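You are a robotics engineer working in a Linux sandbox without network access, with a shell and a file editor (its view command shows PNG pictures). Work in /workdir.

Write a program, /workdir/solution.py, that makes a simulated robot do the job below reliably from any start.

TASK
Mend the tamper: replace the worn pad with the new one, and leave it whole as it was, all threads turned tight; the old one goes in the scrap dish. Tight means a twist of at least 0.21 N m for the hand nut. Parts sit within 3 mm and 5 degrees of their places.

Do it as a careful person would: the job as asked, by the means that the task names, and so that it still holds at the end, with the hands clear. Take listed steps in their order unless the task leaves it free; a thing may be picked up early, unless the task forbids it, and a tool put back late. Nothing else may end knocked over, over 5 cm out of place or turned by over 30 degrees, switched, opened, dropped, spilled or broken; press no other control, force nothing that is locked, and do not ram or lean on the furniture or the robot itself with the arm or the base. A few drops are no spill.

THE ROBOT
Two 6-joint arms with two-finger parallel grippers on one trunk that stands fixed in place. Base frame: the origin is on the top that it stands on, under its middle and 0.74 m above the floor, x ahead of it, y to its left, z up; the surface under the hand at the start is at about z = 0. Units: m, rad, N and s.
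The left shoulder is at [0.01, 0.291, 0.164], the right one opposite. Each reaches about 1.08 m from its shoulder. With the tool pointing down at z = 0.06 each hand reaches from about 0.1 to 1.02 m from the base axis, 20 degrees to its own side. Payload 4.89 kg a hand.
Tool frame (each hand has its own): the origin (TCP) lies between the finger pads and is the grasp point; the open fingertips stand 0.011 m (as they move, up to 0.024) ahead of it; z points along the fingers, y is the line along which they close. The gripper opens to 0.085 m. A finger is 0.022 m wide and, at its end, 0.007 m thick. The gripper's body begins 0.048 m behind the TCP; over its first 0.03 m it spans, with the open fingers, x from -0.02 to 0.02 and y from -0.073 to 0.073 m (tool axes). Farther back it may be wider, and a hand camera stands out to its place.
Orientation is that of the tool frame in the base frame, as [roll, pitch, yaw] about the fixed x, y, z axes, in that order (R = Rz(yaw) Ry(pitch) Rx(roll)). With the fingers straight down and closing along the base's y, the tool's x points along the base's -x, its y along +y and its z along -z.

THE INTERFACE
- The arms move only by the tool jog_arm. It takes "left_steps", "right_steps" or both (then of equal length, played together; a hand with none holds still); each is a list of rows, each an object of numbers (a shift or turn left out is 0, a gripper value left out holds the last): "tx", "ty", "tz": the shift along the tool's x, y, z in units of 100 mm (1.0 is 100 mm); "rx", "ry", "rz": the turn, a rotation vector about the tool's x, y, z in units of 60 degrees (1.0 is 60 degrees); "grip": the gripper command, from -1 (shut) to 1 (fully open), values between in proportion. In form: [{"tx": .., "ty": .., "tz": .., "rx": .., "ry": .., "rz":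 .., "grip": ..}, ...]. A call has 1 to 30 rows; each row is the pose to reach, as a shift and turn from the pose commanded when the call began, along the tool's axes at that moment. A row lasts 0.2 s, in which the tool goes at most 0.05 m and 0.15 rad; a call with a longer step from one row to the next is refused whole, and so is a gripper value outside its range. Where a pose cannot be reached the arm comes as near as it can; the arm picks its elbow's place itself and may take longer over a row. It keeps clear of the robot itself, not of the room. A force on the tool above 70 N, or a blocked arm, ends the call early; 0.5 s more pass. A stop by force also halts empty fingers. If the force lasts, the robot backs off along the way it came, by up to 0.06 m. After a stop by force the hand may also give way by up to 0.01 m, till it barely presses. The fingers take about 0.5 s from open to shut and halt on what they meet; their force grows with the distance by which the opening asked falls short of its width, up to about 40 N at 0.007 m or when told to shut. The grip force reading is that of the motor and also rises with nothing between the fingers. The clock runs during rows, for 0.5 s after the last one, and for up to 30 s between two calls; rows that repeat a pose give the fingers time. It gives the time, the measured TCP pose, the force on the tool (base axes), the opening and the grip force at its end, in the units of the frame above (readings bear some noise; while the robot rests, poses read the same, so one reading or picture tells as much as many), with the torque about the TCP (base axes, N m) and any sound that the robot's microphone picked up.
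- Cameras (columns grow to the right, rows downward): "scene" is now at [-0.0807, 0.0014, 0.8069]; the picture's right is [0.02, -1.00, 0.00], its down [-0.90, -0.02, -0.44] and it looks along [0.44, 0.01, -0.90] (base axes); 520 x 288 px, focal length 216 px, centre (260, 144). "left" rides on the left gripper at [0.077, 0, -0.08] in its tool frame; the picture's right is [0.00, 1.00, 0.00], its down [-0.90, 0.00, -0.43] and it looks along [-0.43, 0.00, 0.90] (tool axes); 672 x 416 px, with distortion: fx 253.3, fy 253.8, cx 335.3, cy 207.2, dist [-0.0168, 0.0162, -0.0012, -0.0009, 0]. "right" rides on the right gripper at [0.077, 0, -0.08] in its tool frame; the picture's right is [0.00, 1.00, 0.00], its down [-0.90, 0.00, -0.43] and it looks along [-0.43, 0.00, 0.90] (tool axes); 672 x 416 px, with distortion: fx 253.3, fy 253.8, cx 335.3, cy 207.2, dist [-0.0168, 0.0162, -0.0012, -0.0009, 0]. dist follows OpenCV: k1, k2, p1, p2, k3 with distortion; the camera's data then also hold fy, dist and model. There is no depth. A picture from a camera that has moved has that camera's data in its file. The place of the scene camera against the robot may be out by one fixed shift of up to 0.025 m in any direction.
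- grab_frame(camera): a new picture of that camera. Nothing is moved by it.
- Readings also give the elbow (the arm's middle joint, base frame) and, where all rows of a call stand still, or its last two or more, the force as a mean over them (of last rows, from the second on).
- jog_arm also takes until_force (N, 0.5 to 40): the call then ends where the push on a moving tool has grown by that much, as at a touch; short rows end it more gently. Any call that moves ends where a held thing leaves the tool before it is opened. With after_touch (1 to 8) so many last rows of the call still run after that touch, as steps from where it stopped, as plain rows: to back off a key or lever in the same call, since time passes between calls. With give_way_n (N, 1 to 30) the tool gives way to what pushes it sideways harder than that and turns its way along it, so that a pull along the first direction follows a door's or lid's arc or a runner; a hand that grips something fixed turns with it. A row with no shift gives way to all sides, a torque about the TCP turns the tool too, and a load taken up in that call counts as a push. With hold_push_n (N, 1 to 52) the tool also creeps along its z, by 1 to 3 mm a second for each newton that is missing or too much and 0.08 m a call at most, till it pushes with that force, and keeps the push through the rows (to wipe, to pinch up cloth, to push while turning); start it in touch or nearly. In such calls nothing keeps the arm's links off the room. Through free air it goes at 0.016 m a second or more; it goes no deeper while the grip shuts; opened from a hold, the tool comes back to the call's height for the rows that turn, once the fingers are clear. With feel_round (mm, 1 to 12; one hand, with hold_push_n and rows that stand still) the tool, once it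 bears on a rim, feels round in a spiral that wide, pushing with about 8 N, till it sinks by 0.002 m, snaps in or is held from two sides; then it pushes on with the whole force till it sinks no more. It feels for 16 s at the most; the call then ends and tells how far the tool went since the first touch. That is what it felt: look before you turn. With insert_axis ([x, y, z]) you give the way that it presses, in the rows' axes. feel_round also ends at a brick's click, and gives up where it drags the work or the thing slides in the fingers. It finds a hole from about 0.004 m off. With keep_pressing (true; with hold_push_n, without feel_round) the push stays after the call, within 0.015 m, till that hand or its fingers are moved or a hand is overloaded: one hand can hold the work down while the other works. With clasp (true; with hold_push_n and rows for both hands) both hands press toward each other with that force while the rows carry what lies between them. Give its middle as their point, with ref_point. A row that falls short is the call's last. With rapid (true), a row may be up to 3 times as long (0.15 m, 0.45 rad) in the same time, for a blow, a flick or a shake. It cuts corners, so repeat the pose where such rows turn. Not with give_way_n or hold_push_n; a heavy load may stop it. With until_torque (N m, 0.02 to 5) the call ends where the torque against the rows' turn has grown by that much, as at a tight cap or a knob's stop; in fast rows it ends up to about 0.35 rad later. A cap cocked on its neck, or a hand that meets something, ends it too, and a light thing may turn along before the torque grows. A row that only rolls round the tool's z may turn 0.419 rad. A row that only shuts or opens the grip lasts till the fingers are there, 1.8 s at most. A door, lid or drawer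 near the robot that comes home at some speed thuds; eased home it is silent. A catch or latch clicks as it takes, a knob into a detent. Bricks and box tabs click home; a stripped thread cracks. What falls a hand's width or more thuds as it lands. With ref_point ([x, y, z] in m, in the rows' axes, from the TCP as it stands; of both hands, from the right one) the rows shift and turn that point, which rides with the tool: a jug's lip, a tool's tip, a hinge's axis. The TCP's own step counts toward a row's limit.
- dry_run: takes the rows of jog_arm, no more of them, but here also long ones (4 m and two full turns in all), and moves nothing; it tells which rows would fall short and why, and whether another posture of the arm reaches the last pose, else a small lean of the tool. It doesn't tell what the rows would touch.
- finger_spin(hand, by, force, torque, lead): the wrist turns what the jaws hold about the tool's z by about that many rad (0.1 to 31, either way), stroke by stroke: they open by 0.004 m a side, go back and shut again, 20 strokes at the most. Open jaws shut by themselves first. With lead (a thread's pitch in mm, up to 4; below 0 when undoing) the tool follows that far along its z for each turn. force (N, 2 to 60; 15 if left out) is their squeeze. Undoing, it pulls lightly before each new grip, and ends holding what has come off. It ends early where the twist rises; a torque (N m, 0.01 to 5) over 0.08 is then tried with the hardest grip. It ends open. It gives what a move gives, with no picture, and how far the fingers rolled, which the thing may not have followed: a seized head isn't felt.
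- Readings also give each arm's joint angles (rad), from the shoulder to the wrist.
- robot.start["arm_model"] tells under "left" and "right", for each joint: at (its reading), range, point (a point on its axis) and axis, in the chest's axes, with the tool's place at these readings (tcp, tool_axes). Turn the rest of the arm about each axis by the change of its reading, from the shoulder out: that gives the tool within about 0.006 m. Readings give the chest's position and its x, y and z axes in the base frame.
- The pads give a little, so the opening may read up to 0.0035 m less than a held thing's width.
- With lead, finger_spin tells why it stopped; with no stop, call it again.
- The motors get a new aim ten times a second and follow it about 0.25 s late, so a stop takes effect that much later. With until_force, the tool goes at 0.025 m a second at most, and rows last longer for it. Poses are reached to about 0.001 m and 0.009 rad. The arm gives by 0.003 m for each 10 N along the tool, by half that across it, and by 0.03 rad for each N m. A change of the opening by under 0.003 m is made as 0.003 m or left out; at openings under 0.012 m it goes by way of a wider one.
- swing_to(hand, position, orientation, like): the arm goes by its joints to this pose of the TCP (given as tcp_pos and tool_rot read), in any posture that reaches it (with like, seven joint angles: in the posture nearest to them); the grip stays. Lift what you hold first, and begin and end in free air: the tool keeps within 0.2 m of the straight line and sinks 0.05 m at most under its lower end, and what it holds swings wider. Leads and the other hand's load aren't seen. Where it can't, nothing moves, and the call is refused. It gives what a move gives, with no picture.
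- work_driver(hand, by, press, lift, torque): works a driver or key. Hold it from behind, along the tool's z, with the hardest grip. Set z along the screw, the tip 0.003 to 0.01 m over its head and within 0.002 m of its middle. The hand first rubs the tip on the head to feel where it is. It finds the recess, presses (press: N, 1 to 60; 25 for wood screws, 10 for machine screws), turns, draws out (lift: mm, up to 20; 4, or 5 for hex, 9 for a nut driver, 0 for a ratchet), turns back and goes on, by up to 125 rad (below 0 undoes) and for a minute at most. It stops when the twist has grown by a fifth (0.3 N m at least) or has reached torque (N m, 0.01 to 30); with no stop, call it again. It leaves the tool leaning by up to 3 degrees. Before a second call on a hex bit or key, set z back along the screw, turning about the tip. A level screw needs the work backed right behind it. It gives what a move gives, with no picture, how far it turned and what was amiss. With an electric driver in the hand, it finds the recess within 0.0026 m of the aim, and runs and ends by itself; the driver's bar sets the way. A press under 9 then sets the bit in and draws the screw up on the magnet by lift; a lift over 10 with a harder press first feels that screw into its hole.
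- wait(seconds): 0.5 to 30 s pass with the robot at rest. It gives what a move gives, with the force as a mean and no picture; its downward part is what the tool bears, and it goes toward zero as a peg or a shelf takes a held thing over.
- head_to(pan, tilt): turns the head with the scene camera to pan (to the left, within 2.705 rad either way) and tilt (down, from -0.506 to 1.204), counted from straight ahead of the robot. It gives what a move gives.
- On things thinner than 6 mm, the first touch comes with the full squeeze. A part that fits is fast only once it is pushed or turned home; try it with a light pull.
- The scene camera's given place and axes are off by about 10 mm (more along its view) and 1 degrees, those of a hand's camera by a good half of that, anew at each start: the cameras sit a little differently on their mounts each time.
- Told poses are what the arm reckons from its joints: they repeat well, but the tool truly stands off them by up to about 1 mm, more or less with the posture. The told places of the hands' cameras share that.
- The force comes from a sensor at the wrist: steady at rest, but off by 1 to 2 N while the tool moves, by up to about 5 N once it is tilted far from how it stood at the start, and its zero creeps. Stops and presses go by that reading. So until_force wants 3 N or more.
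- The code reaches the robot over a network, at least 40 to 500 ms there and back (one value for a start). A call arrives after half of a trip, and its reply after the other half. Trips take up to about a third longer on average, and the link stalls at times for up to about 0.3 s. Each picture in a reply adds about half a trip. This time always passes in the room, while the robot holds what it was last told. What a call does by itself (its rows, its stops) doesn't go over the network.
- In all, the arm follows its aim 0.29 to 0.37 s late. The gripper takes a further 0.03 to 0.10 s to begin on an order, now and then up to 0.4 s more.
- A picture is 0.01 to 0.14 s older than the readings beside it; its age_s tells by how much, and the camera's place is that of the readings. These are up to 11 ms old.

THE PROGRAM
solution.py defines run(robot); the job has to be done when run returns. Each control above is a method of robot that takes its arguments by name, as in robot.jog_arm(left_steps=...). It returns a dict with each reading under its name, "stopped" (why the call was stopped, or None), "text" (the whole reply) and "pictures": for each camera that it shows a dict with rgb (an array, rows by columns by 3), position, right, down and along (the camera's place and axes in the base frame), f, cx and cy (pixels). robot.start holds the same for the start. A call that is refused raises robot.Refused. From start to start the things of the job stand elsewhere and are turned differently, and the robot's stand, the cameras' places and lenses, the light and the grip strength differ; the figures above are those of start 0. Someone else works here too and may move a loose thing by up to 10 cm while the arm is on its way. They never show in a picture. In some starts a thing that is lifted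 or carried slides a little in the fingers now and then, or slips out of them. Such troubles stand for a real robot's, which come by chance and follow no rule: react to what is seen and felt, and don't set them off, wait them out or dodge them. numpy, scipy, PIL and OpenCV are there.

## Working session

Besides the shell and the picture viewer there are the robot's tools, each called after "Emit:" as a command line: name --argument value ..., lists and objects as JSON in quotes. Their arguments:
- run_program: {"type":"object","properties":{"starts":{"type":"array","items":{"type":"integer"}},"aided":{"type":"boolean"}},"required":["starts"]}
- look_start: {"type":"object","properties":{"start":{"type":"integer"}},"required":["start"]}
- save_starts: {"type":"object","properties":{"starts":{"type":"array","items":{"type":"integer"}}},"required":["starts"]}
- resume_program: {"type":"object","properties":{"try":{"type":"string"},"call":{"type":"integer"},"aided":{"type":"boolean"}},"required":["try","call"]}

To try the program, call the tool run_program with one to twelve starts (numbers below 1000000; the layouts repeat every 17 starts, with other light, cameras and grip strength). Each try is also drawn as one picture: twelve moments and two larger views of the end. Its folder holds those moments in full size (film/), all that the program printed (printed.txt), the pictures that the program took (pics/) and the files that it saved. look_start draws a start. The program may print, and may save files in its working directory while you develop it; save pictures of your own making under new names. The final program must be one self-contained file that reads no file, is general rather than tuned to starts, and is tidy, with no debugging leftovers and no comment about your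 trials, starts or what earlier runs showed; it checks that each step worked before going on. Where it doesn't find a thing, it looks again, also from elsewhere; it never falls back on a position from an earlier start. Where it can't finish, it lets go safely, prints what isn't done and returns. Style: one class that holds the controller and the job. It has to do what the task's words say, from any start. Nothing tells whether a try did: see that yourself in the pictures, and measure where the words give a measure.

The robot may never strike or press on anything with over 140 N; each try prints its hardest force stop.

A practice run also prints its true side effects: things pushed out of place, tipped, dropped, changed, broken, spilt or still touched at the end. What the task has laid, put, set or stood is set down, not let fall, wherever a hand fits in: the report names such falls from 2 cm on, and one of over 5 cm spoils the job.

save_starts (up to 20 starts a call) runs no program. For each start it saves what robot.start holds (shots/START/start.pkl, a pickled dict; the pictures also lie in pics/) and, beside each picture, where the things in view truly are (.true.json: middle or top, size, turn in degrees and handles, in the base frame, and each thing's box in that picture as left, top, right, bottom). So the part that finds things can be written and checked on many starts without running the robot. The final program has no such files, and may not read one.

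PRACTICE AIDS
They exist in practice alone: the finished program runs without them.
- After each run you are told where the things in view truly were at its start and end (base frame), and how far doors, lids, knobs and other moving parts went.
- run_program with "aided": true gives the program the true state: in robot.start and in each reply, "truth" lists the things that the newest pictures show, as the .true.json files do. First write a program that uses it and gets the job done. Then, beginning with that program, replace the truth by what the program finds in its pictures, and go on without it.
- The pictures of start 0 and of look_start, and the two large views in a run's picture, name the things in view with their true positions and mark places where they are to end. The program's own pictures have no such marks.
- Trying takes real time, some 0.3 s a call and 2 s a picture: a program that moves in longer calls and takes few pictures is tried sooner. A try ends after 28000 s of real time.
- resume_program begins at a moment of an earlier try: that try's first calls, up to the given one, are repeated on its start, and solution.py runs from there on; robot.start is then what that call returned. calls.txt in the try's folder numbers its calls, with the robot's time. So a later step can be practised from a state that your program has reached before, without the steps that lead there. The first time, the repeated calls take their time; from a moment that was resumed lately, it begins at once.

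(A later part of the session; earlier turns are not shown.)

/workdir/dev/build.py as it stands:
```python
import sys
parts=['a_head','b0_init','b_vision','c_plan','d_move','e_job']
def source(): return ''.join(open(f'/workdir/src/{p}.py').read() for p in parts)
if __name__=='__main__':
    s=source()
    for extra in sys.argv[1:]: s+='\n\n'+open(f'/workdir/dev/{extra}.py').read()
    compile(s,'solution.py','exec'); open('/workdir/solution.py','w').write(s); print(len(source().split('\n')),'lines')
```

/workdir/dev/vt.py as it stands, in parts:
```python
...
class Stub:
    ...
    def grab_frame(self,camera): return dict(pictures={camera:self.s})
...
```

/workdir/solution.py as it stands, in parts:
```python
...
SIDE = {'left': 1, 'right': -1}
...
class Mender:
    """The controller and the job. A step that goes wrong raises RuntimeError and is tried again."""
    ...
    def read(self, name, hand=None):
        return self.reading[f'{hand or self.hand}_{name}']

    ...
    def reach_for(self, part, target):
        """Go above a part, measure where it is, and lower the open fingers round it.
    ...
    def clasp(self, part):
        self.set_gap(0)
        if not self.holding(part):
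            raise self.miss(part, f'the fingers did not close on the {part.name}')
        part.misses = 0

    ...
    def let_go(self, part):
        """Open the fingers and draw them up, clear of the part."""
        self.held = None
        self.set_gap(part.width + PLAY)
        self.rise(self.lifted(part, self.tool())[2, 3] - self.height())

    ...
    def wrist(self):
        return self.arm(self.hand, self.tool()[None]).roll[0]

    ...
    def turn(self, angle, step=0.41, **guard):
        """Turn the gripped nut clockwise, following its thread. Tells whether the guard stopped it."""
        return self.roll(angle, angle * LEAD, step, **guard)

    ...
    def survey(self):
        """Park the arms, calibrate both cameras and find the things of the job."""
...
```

```bash
cd /workdir && cat > dev/pp.py <<'E'
"""montage of a plain run's pictures: pp.py OUT COLS RUN:i,j ... (i = picture number, or negative index)"""
import sys,glob
from PIL import Image, ImageDraw
ims=[]
for arg in sys.argv[3:]:
    run,want=arg.split(':'); P=[p for p in sorted(glob.glob(f'/workdir/runs/{run}/pics/*.png')) if 'scene' not in p]
    for i in map(int,want.split(',')):
        p=P[i] if i<0 else min(P,key=lambda p:abs(int(p.split('/')[-1].split('_')[0])-i))
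        im=Image.open(p).convert('RGB').rotate(180); ImageDraw.Draw(im).text((3,3),f'{run} {p.split("/")[-1]}',fill=(0,255,0)); ims.append(im)
c=int(sys.argv[2]); w,h=ims[0].size; W=Image.new('RGB',(w*c,h*-(-len(ims)//c)))
for i,im in enumerate(ims): W.paste(im,(i%c*w,i//c*h))
W.save('/workdir/v/'+sys.argv[1])
E
python3 dev/pp.py sp.png 3 022_start107:424 022_start108:423 022_start109:437 022_start110:441 022_start111:473 022_start112:447 022_start113:426 022_start114:444 022_start115:416 022_start116:429 022_start117:416 022_start118:434
ls runs/022_start109/pics | grep png | tr '\n' ' ' | cut -c 600-; echo; ls runs/022_start114/pics | grep png | tr '\n' ' ' | cut -c 700-
```

```text
.png 322_right.png 324_right.png 337_right.png 339_right.png 346_right.png 349_right.png 354_right.png 356_right.png 363_right.png 365_right.png 377_right.png 379_right.png 388_right.png 390_right.png 402_right.png 404_right.png 411_right.png 413_right.png 426_right.png 428_right.png 437_right.png 439_right.png 450_right.png 452_right.png 459_right.png 461_right.png 519_left.png 521_left.png 528_left.png 530_left.png 

 344_right.png 346_right.png 356_right.png 358_right.png 370_right.png 372_right.png 380_right.png 382_right.png 393_right.png 395_right.png 404_right.png 406_right.png 417_right.png 419_right.png 427_right.png 431_right.png 435_right.png 437_right.png 444_right.png 446_right.png 454_right.png 457_right.png 464_right.png 466_right.png 517_right.png 519_right.png 527_right.png 529_right.png 
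```

View /workdir/v/sp.png

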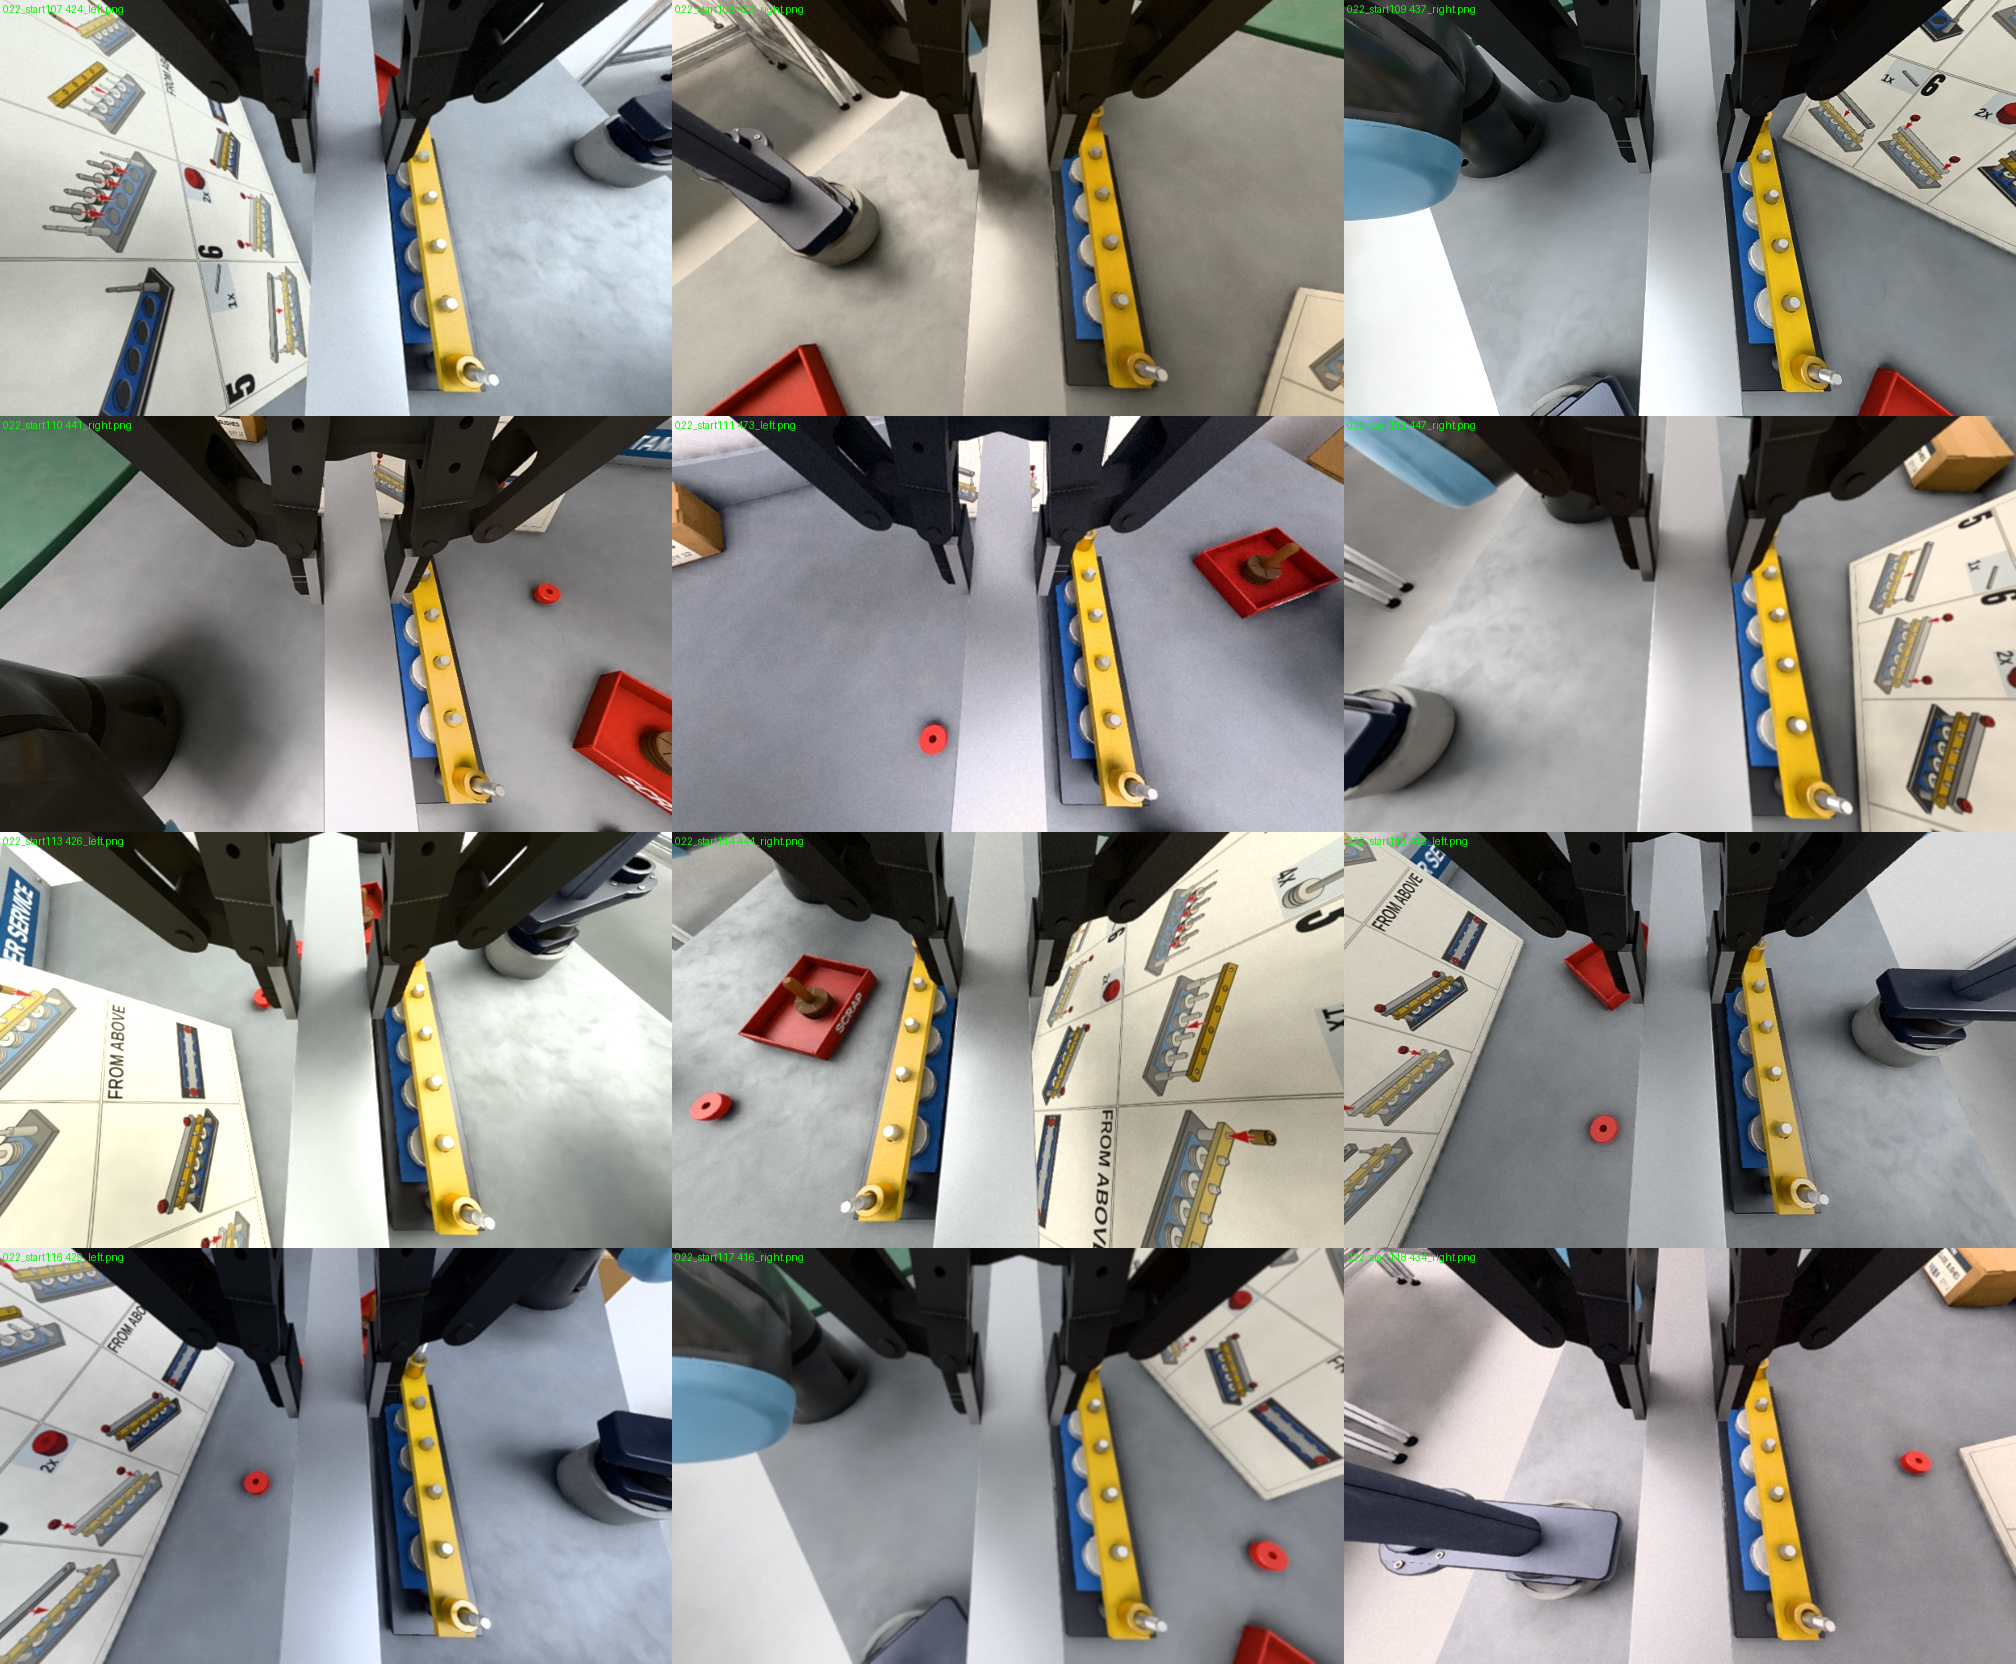

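```bash
cd /workdir && python3 dev/pp.py sb.png 3 022_start109:337,339,346 022_start114:417,419,427 022_start110:544,546,549,552,573,576; awk '$2>560 && $2<586' runs/022_start109/calls.txt | tr '\n' ';'; echo; awk '$2>740 && $2<768' runs/022_start114/calls.txt | tr '\n' ';'; echo;  awk '$2>850 && $2<960' runs/022_start110/calls.txt | tr '\n' ';'; echo; for p in 109/pics/339_right 109/pics/346_right 114/pics/419_right 114/pics/427_right; do cut -c1-140 runs/022_start$p.json; echo; done
```

```text
291 560.2 s jog_arm;292 561.4 s jog_arm;293 563.1 s jog_arm;294 563.3 s dry_run;295 565.2 s jog_arm;296 566.4 s jog_arm;297 566.5 s grab_frame;298 568.4 s jog_arm;299 568.5 s grab_frame;300 569.9 s jog_arm;301 573.1 s jog_arm;302 574.1 s jog_arm;303 580.5 s jog_arm;304 580.7 s dry_run;305 582.4 s jog_arm;306 582.5 s grab_frame;307 582.7 s dry_run;308 584.5 s jog_arm;309 584.6 s grab_frame;
369 740.6 s jog_arm;370 740.9 s dry_run;371 743.9 s jog_arm;372 745.2 s jog_arm;373 745.4 s grab_frame;374 747.4 s jog_arm;375 747.6 s grab_frame;376 749.1 s jog_arm;377 752.6 s jog_arm;378 753.9 s jog_arm;379 755.1 s jog_arm;380 761.9 s jog_arm;381 762.1 s dry_run;382 764.0 s jog_arm;383 764.2 s grab_frame;384 764.5 s dry_run;385 766.4 s jog_arm;386 766.6 s grab_frame;
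476 852.6 s jog_arm;477 853.7 s jog_arm;478 854.8 s jog_arm;479 855.9 s jog_arm;480 857.0 s jog_arm;481 858.1 s jog_arm;482 859.2 s jog_arm;483 859.4 s dry_run;484 861.9 s jog_arm;485 862.8 s jog_arm;486 862.9 s grab_frame;487 864.7 s jog_arm;488 864.8 s grab_frame;489 866.0 s jog_arm;490 869.3 s jog_arm;491 871.1 s jog_arm;492 874.4 s jog_arm;493 874.5 s dry_run;494 876.9 s jog_arm;495 877.0 s grab_frame;496 878.4 s jog_arm;497 878.5 s grab_frame;498 880.0 s dry_run;499 882.2 s jog_arm;500 882.3 s grab_frame;501 882.4 s dry_run;502 884.1 s jog_arm;503 884.2 s grab_frame;504 886.7 s dry_run;505 888.6 s jog_arm;506 888.8 s grab_frame;507 890.2 s jog_arm;508 890.3 s grab_frame;509 891.8 s dry_run;510 893.9 s jog_arm;511 894.0 s grab_frame;512 894.1 s dry_run;513 895.8 s jog_arm;514 895.9 s grab_frame;515 898.5 s dry_run;516 900.5 s jog_arm;517 900.5 s grab_frame;518 902.0 s jog_arm;519 902.1 s grab_frame;520 903.6 s dry_run;521 908.9 s jog_arm;522 910.4 s jog_arm;523 910.5 s grab_frame;524 910.7 s dry_run;525 913.4 s jog_arm;526 913.5 s grab_frame;527 916.9 s jog_arm;528 917.1 s dry_run;529 920.1 s jog_arm;530 926.6 s jog_arm;531 928.3 s jog_arm;532 929.4 s jog_arm;533 930.7 s jog_arm;534 930.8 s dry_run;535 933.0 s jog_arm;536 933.9 s jog_arm;537 934.0 s grab_frame;538 935.8 s jog_arm;539 935.9 s grab_frame;540 937.1 s jog_arm;541 938.2 s jog_arm;542 939.4 s jog_arm;543 942.7 s jog_arm;544 944.5 s jog_arm;545 947.8 s jog_arm;546 947.9 s dry_run;547 953.2 s jog_arm;548 954.8 s jog_arm;549 954.9 s grab_frame;550 956.3 s jog_arm;551 956.4 s grab_frame;552 957.7 s jog_arm;
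{"position": [0.3731, -0.1969, 0.1654], "right": [-0.9936, 0.1133, 0.0017], "down": [0.1029, 0.8961, 0.4318], "along": [0.0474, 0.4291, -0.9

{"position": [0.4218, -0.1965, 0.38], "right": [-0.8664, 0.4993, -0.0034], "down": [0.448, 0.7805, 0.436], "along": [0.2203, 0.3763, -0.9], 

{"position": [0.353, -0.1934, 0.1676], "right": [-0.9578, -0.2873, -0.0001], "down": [-0.2597, 0.8655, 0.4283], "along": [-0.123, 0.4103, -0

{"position": [0.4075, -0.1743, 0.3802], "right": [-1.0, -0.0046, -0.0042], "down": [-0.0059, 0.9031, 0.4293], "along": [0.0018, 0.4293, -0.9
```

View /workdir/v/sb.png

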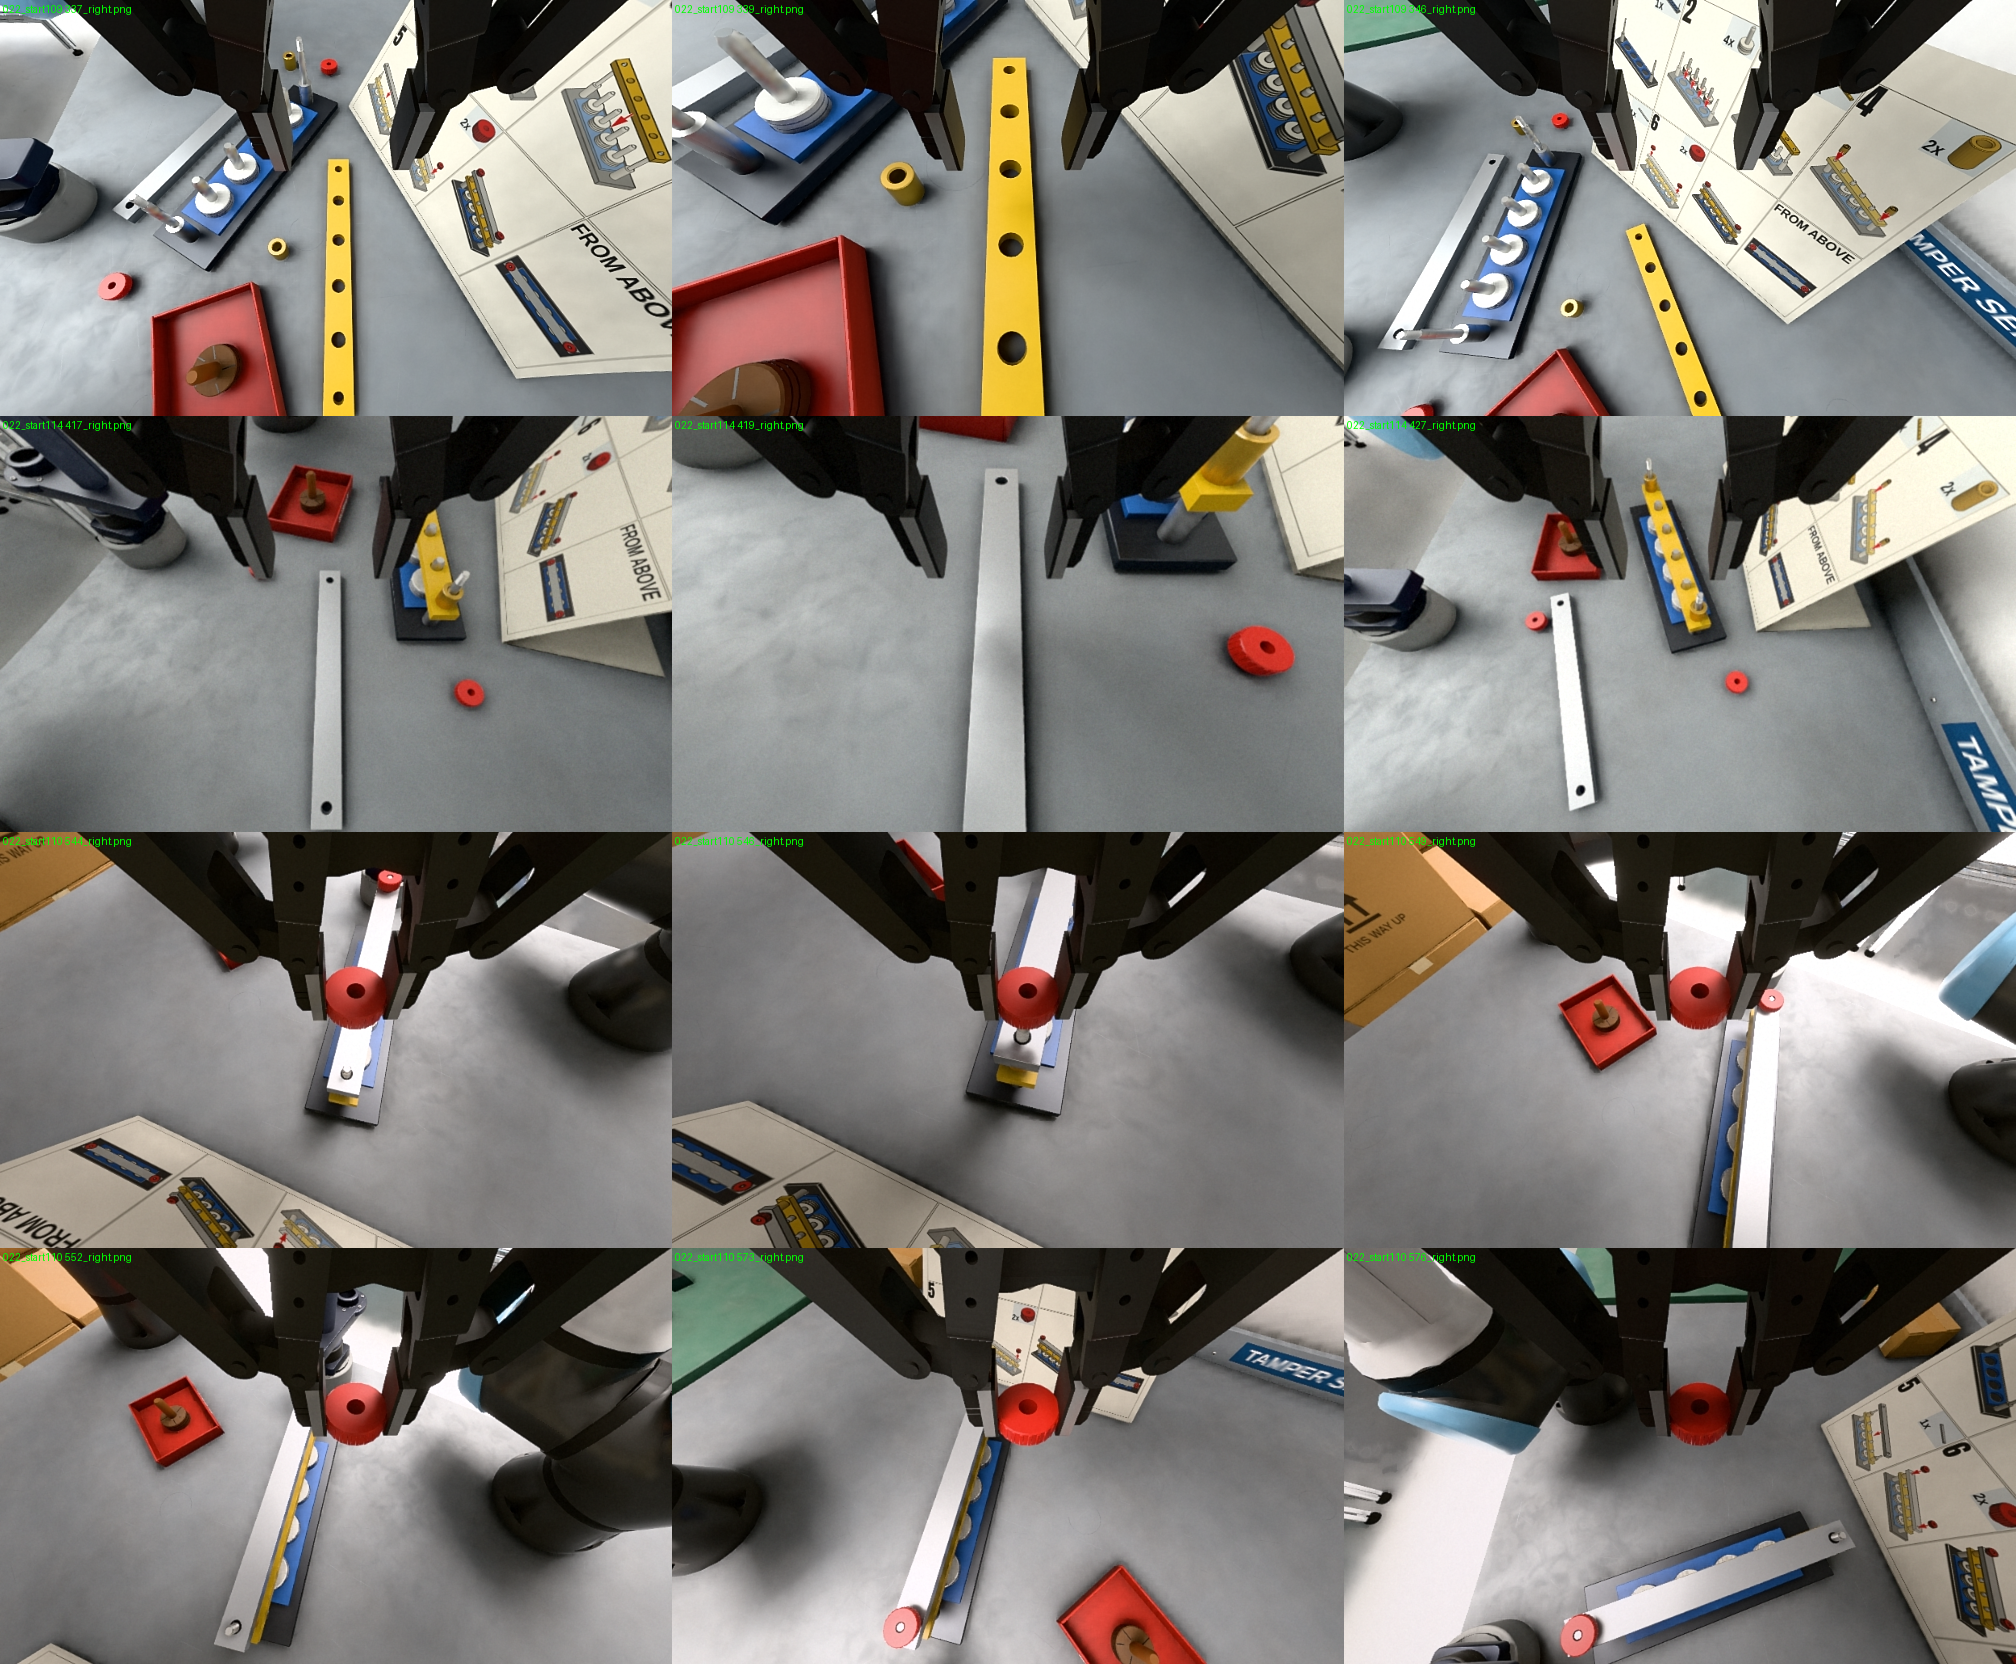

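```bash
cd /workdir && cp solution.py dev/final_022.py && python3 - <<'E'
import json,cv2,numpy as np
from PIL import Image
def plan(k,name,z):
    c=json.load(open(f'runs/022_start{k}/pics/{name}.json')); im=np.asarray(Image.open(f'runs/022_start{k}/pics/{name}.png').convert('RGB'))
    xs,ys=np.arange(0.6,0.1,-0.001),np.arange(0.2,-0.4,-0.001); P=np.stack([*np.meshgrid(xs,ys,indexing='ij'),np.full((len(xs),len(ys)),z)],-1)-c['position']
    L=P@np.array([c['right'],c['down'],c['along']]).T; d=L[...,2].clip(1e-3)
    out=cv2.remap(im,(L[...,0]/d*c['f']+c['cx']).astype('f4'),(L[...,1]/d*c['fy']+c['cy']).astype('f4'),cv2.INTER_LINEAR)
    out[::50]=out[:,::50]=(0,255,0); cv2.putText(out,f'{k} {name}',(5,20),0,.6,(255,255,0),2); return out
Image.fromarray(np.vstack([np.hstack([plan(109,'337_right',.012),plan(109,'346_right',.012)]),np.hstack([plan(114,'417_right',.014),plan(114,'427_right',.014)])])).save('v/shift.png')
E
cat > dev/twist.py <<'E'
def run(robot):
    """Practice only: at the end of a finished try, undo each nut slowly and print its twist."""
    class Resumed:
        def __getattr__(self, name): return getattr(robot, name)
    proxy = Resumed()
    proxy.start = dict(robot.wait(seconds=0.5))
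    proxy.start['pictures'] = {h: robot.grab_frame(camera=h)['pictures'][h] for h in SIDE}
    proxy.start['arm_model'] = {h: dict(point=[POINT[h]]) for h in SIDE}
    proxy.start.setdefault('chest position', [0.0, 0.0, 0.1638])
    m = Mender(proxy)
    find = m.find
    m.find = lambda item, views=(): None if item is m.new_pad else find(item, views)
    m.survey()
    for i, nut in enumerate(m.nuts):
        m.reach_for(nut, None)
        zero = m.read('ft_torque')[2]
        m.clasp(nut)
        first, out = m.wrist(), []
        for _ in range(24):
            m.turn(-0.026)
            out.append('%.0f:%.2f' % (np.degrees(first - m.wrist()), abs(m.read('ft_torque')[2] - zero)))
        print('nut', i, 'zero', zero, 'degrees:twist', *out)
        m.let_go(nut)
E
python3 - <<'E'
import pickle,glob
s=pickle.load(open(sorted(glob.glob('/workdir/shots/*/start.pkl'))[0],'rb'))
open('/workdir/dev/twist.py','a').write('\n\nPOINT = %r\n'%{h:list(map(float,s['arm_model'][h]['point'][0])) for h in ('left','right')})
E
tail -2 dev/twist.py; python3 dev/build.py twist; tail -1 runs/022_start112/calls.txt
```

```text
POINT = {'left': [0.06, 0.42, 0.0], 'right': [0.06, -0.42, 0.0]}
1485 lines
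585 1170.1 s jog_arm
```

View /workdir/v/shift.png

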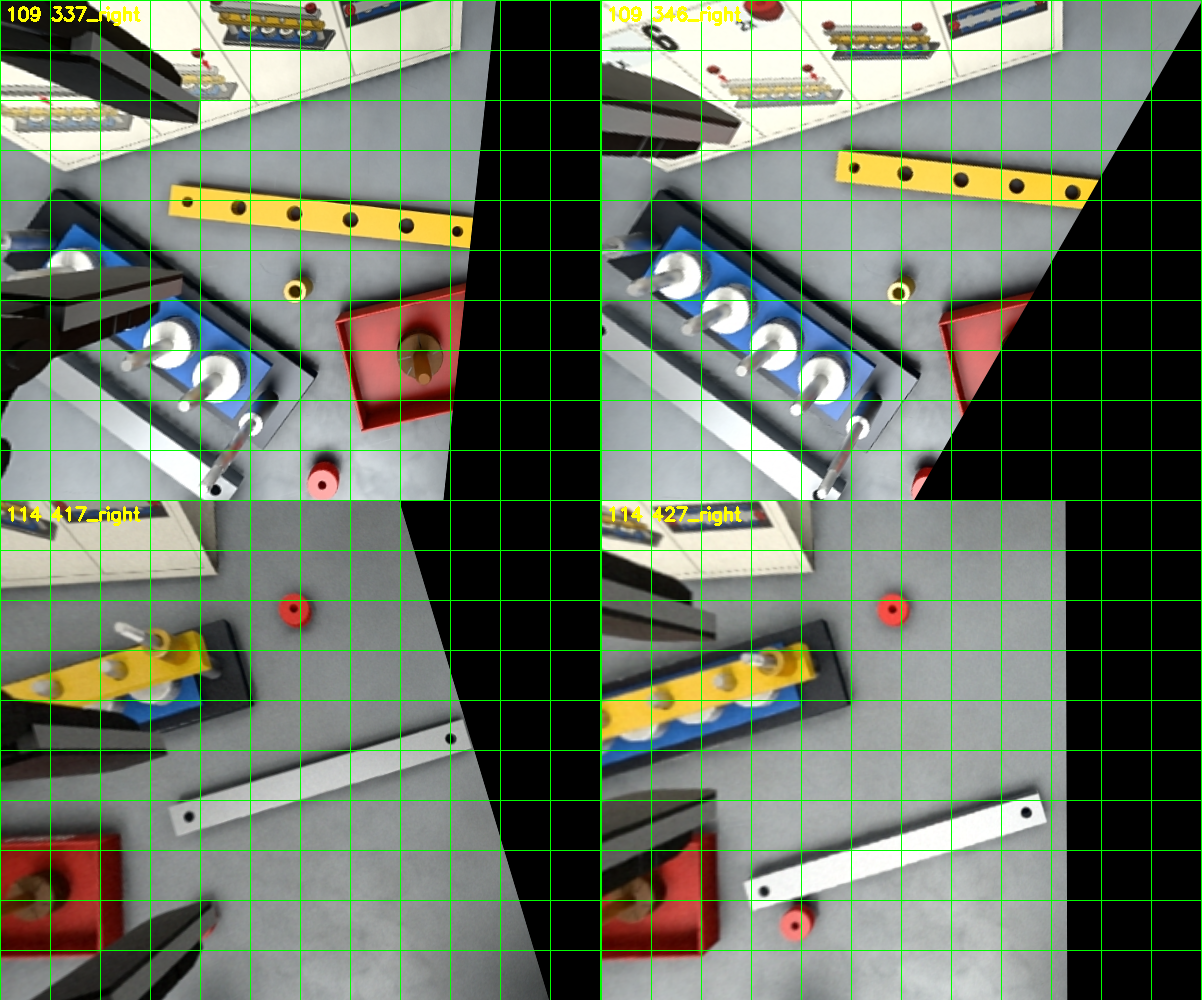

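Emit:
resume_program --try "022_start112" --call 585

```text
start 112: the program ran to its end; ended at 1401 s after 155 calls; force stops 0; side effects: none; picture: runs/023_start112/film.png
truly, at the start (base frame, m): setting plate middle [0.389, 0.162, 0.059], turned -80.0 degrees; pad middle [0.374, 0.245, 0.046], turned -80.0 degrees; pad middle [0.384, 0.189, 0.046], turned -80.0 degrees; pad middle [0.188, 0.074, 0.031], turned -142.0 degrees; pad middle [0.403, 0.079, 0.046], turned -80.0 degrees; guide bar middle [0.389, 0.162, 0.058], turned -80.0 degrees; top bar middle [0.389, 0.162, 0.095], turned -80.0 degrees; hand nut middle [0.366, 0.295, 0.11], turned -80.0 degrees; hand nut middle [0.412, 0.029, 0.11], turned -80.0 degrees; worn pad middle [0.393, 0.134, 0.046], turned -80.0 degrees; scrap dish top [0.193, -0.201, 0.004], turned -58.0 degrees; guide bushes carton middle [0.695, 0.62, 0.03], turned -86.0 degrees; tamper leaflet middle [0.592, 0.122, 0.133], turned -95.0 degrees
truly, at the end (base frame, m): setting plate middle [0.387, 0.161, 0.059], turned -80.0 degrees; pad middle [0.373, 0.244, 0.046], turned -80.0 degrees; pad middle [0.382, 0.189, 0.046], turned -80.0 degrees; pad middle [0.391, 0.134, 0.046], turned -163.0 degrees; pad middle [0.401, 0.079, 0.046], turned -80.0 degrees; guide bar middle [0.386, 0.162, 0.058], turned -80.0 degrees; top bar middle [0.387, 0.162, 0.095], turned -81.0 degrees; hand nut middle [0.364, 0.295, 0.11], turned 148.0 degrees; hand nut middle [0.409, 0.028, 0.11], turned 89.0 degrees; worn pad middle [0.193, -0.2, 0.035], turned -118.0 degrees; scrap dish top [0.193, -0.201, 0.004], turned -58.0 degrees; tamper leaflet middle [0.592, 0.122, 0.133], turned -95.0 degrees; scrap dish middle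 [0.193, -0.201, 0.013], turned -58.0 degrees
nut 0 zero 0.04 degrees:twist 1:0.23 2:0.36 4:0.36 5:0.35 7:0.37 9:0.38 10:0.38 11:0.32 13:0.30 14:0.28 16:0.29 17:0.25 19:0.24 21:0.24 22:0.23 24:0.19 25:0.14 27:0.18 28:0.14 30:0.14 31:0.11 33:0.10 34:0.06 36:0.07
nut 1 zero 0.03 degrees:twist 1:0.33 2:0.11 4:0.30 5:0.30 7:0.24 8:0.12 10:0.12 12:0.15 13:0.11 15:0.11 16:0.01 18:0.11 19:0.11 21:0.10 22:0.10 24:0.08 25:0.04 27:0.01 28:0.07 30:0.07 31:0.06 33:0.01 34:0.07 36:0.07
```

Emit:
resume_program --try "022_start110" --call 610

```text
start 110: the program ran to its end; ended at 1296 s after 157 calls; force stops 0; side effects: none; picture: runs/024_start110/film.png
truly, at the start (base frame, m): setting plate middle [0.262, 0.09, 0.059], turned -163.0 degrees; pad middle [0.342, 0.115, 0.046], turned -163.0 degrees; guide bar middle [0.262, 0.09, 0.058], turned -163.0 degrees; top bar middle [0.262, 0.09, 0.095], turned -163.0 degrees; spacer middle [0.391, 0.13, 0.076], turned -163.0 degrees; hand nut middle [0.391, 0.13, 0.11], turned -163.0 degrees; hand nut middle [0.133, 0.051, 0.11], turned -163.0 degrees; scrap dish top [0.223, -0.179, 0.004], turned -114.0 degrees; tamper leaflet middle [0.603, 0.14, 0.133], turned -81.0 degrees; guide bushes carton middle [0.695, 0.57, 0.03], turned -86.0 degrees
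truly, at the end (base frame, m): setting plate middle [0.262, 0.089, 0.059], turned -163.0 degrees; pad middle [0.342, 0.114, 0.046], turned -163.0 degrees; pad middle [0.288, 0.098, 0.046], turned -163.0 degrees; pad middle [0.235, 0.081, 0.046], turned -121.0 degrees; pad middle [0.181, 0.065, 0.046], turned -163.0 degrees; guide bar middle [0.262, 0.09, 0.058], turned -163.0 degrees; top bar middle [0.261, 0.089, 0.095], turned -163.0 degrees; spacer middle [0.39, 0.13, 0.076], turned 167.0 degrees; spacer middle [0.132, 0.05, 0.076], turned -163.0 degrees; hand nut middle [0.391, 0.129, 0.11], turned -61.0 degrees; hand nut middle [0.133, 0.05, 0.11], turned 92.0 degrees; worn pad middle [0.224, -0.18, 0.035], turned 156.0 degrees; scrap dish top [0.223, -0.179, 0.004], turned -114.0 degrees; scrap dish middle [0.223, -0.179, 0.013], turned -114.0 degrees
nut 0 zero -0.01 degrees:twist 1:0.32 2:0.35 4:0.27 5:0.32 7:0.30 9:0.31 10:0.23 12:0.27 13:0.27 14:0.11 16:0.13 18:0.19 19:0.11 21:0.08 22:0.05 24:0.10 25:0.06 27:0.11 28:0.10 30:0.09 31:0.06 33:0.07 34:0.08 36:0.05
nut 1 zero 0.0 degrees:twist 1:0.22 3:0.22 4:0.34 6:0.31 7:0.23 8:0.27 10:0.23 12:0.22 13:0.16 15:0.18 16:0.06 18:0.11 19:0.07 21:0.14 22:0.11 24:0.11 25:0.04 27:0.04 28:0.09 30:0.07 31:0.09 33:0.06 34:0.08 36:0.05
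```

Emit:
resume_program --try "022_start115" --call 499

```text
start 115: the program ran to its end; ended at 1194 s after 156 calls; force stops 0; side effects: none; picture: runs/025_start115/film.png
truly, at the start (base frame, m): setting plate middle [0.197, 0.059, 0.059], turned -87.0 degrees; pad middle [0.193, 0.143, 0.046], turned -87.0 degrees; pad middle [0.195, 0.087, 0.046], turned -87.0 degrees; pad middle [0.383, 0.362, 0.031], turned -167.0 degrees; pad middle [0.2, -0.025, 0.046], turned -87.0 degrees; guide bar middle [0.197, 0.059, 0.058], turned -87.0 degrees; top bar middle [0.197, 0.059, 0.095], turned -87.0 degrees; hand nut middle [0.19, 0.194, 0.11], turned -87.0 degrees; hand nut middle [0.203, -0.076, 0.11], turned -87.0 degrees; worn pad middle [0.198, 0.031, 0.046], turned -87.0 degrees; scrap dish top [0.392, -0.11, 0.004], turned 47.0 degrees; tamper leaflet middle [0.664, 0.057, 0.133], turned -89.0 degrees; scrap dish middle [0.392, -0.11, 0.013], turned 47.0 degrees
truly, at the end (base frame, m): setting plate middle [0.196, 0.059, 0.059], turned -87.0 degrees; pad middle [0.192, 0.143, 0.046], turned -87.0 degrees; pad middle [0.195, 0.087, 0.046], turned -87.0 degrees; pad middle [0.197, 0.031, 0.046], turned 106.0 degrees; pad middle [0.2, -0.025, 0.046], turned -87.0 degrees; guide bar middle [0.196, 0.059, 0.058], turned -87.0 degrees; top bar middle [0.196, 0.058, 0.095], turned -87.0 degrees; spacer middle [0.19, 0.193, 0.076], turned -147.0 degrees; spacer middle [0.202, -0.077, 0.076], turned -117.0 degrees; hand nut middle [0.19, 0.194, 0.11], turned -100.0 degrees; hand nut middle [0.202, -0.076, 0.11], turned -127.0 degrees; worn pad middle [0.391, -0.11, 0.035], turned -132.0 degrees; scrap dish top [0.392, -0.11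, 0.004], turned 47.0 degrees; scrap dish middle [0.392, -0.11, 0.013], turned 47.0 degrees
nut 0 zero 0.0 degrees:twist 1:0.33 2:0.34 4:0.23 5:0.16 7:0.33 8:0.20 10:0.22 11:0.14 13:0.06 14:0.14 16:0.19 17:0.24 18:0.33 20:0.37 21:0.36 23:0.42 24:0.34 26:0.24 28:0.30 29:0.32 31:0.23 32:0.27 34:0.30 35:0.17
nut 1 zero 0.01 degrees:twist 1:0.15 2:0.20 4:0.12 5:0.13 7:0.01 8:0.29 10:0.22 12:0.19 13:0.17 14:0.21 16:0.12 17:0.13 19:0.06 21:0.16 22:0.10 24:0.15 25:0.13 27:0.01 28:0.06 30:0.01 31:0.05 33:0.03 34:0.09 36:0.09
```

```bash
cd /workdir && python3 dev/build.py && md5sum solution.py dev/final_022.py runs/022_start1{07,12,18}/solution.py
grep -n -i -E "truth|open\(|pickle|import os|debug|trial|practice|start [0-9]|run [0-9]|print\(" solution.py; awk 'length>120' solution.py | wc -l; grep -c "^class " solution.py; tail -4 solution.py
python3 dev/pp.py slip.png 3 022_start111:392,394,404,406,416,418; python3 - <<'E'
import glob
from PIL import Image, ImageDraw
ims=[]
for k in range(107,119):
    im=Image.open(sorted(glob.glob(f'/workdir/runs/022_start{k}/film/*.png'))[-1]).convert('RGB'); im=im.resize((660,round(660*im.size[1]/im.size[0]))); ImageDraw.Draw(im).text((3,3),str(k),fill=(255,0,0)); ims.append(im)
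w,h=ims[0].size; W=Image.new('RGB',(w*3,h*4))
for i,im in enumerate(ims): W.paste(im,(i%3*w,i//3*h))
W.save('/workdir/v/last.png')
E
```

```text
1485 lines
613f677bae731c2a90920c47512a0756  solution.py
613f677bae731c2a90920c47512a0756  dev/final_022.py
613f677bae731c2a90920c47512a0756  runs/022_start107/solution.py
613f677bae731c2a90920c47512a0756  runs/022_start112/solution.py
613f677bae731c2a90920c47512a0756  runs/022_start118/solution.py
317:    """The pixels at which a view shows points; remount is a trial change of the camera's seat."""
345:def without_print(view):
734:            wiped.append(without_print(view))
1441:                print(f'Setback at {self.reading["time_s"]:.0f} s: {setback}')
1474:            print('The tamper is mended.')
1476:            print(f'Stopped: {reason}. Not done: {", ".join(todo)}.')
1480:            print(f'The hand could not be drawn back: {reason}.')
0
1


def run(robot):
    Mender(robot).mend()
```

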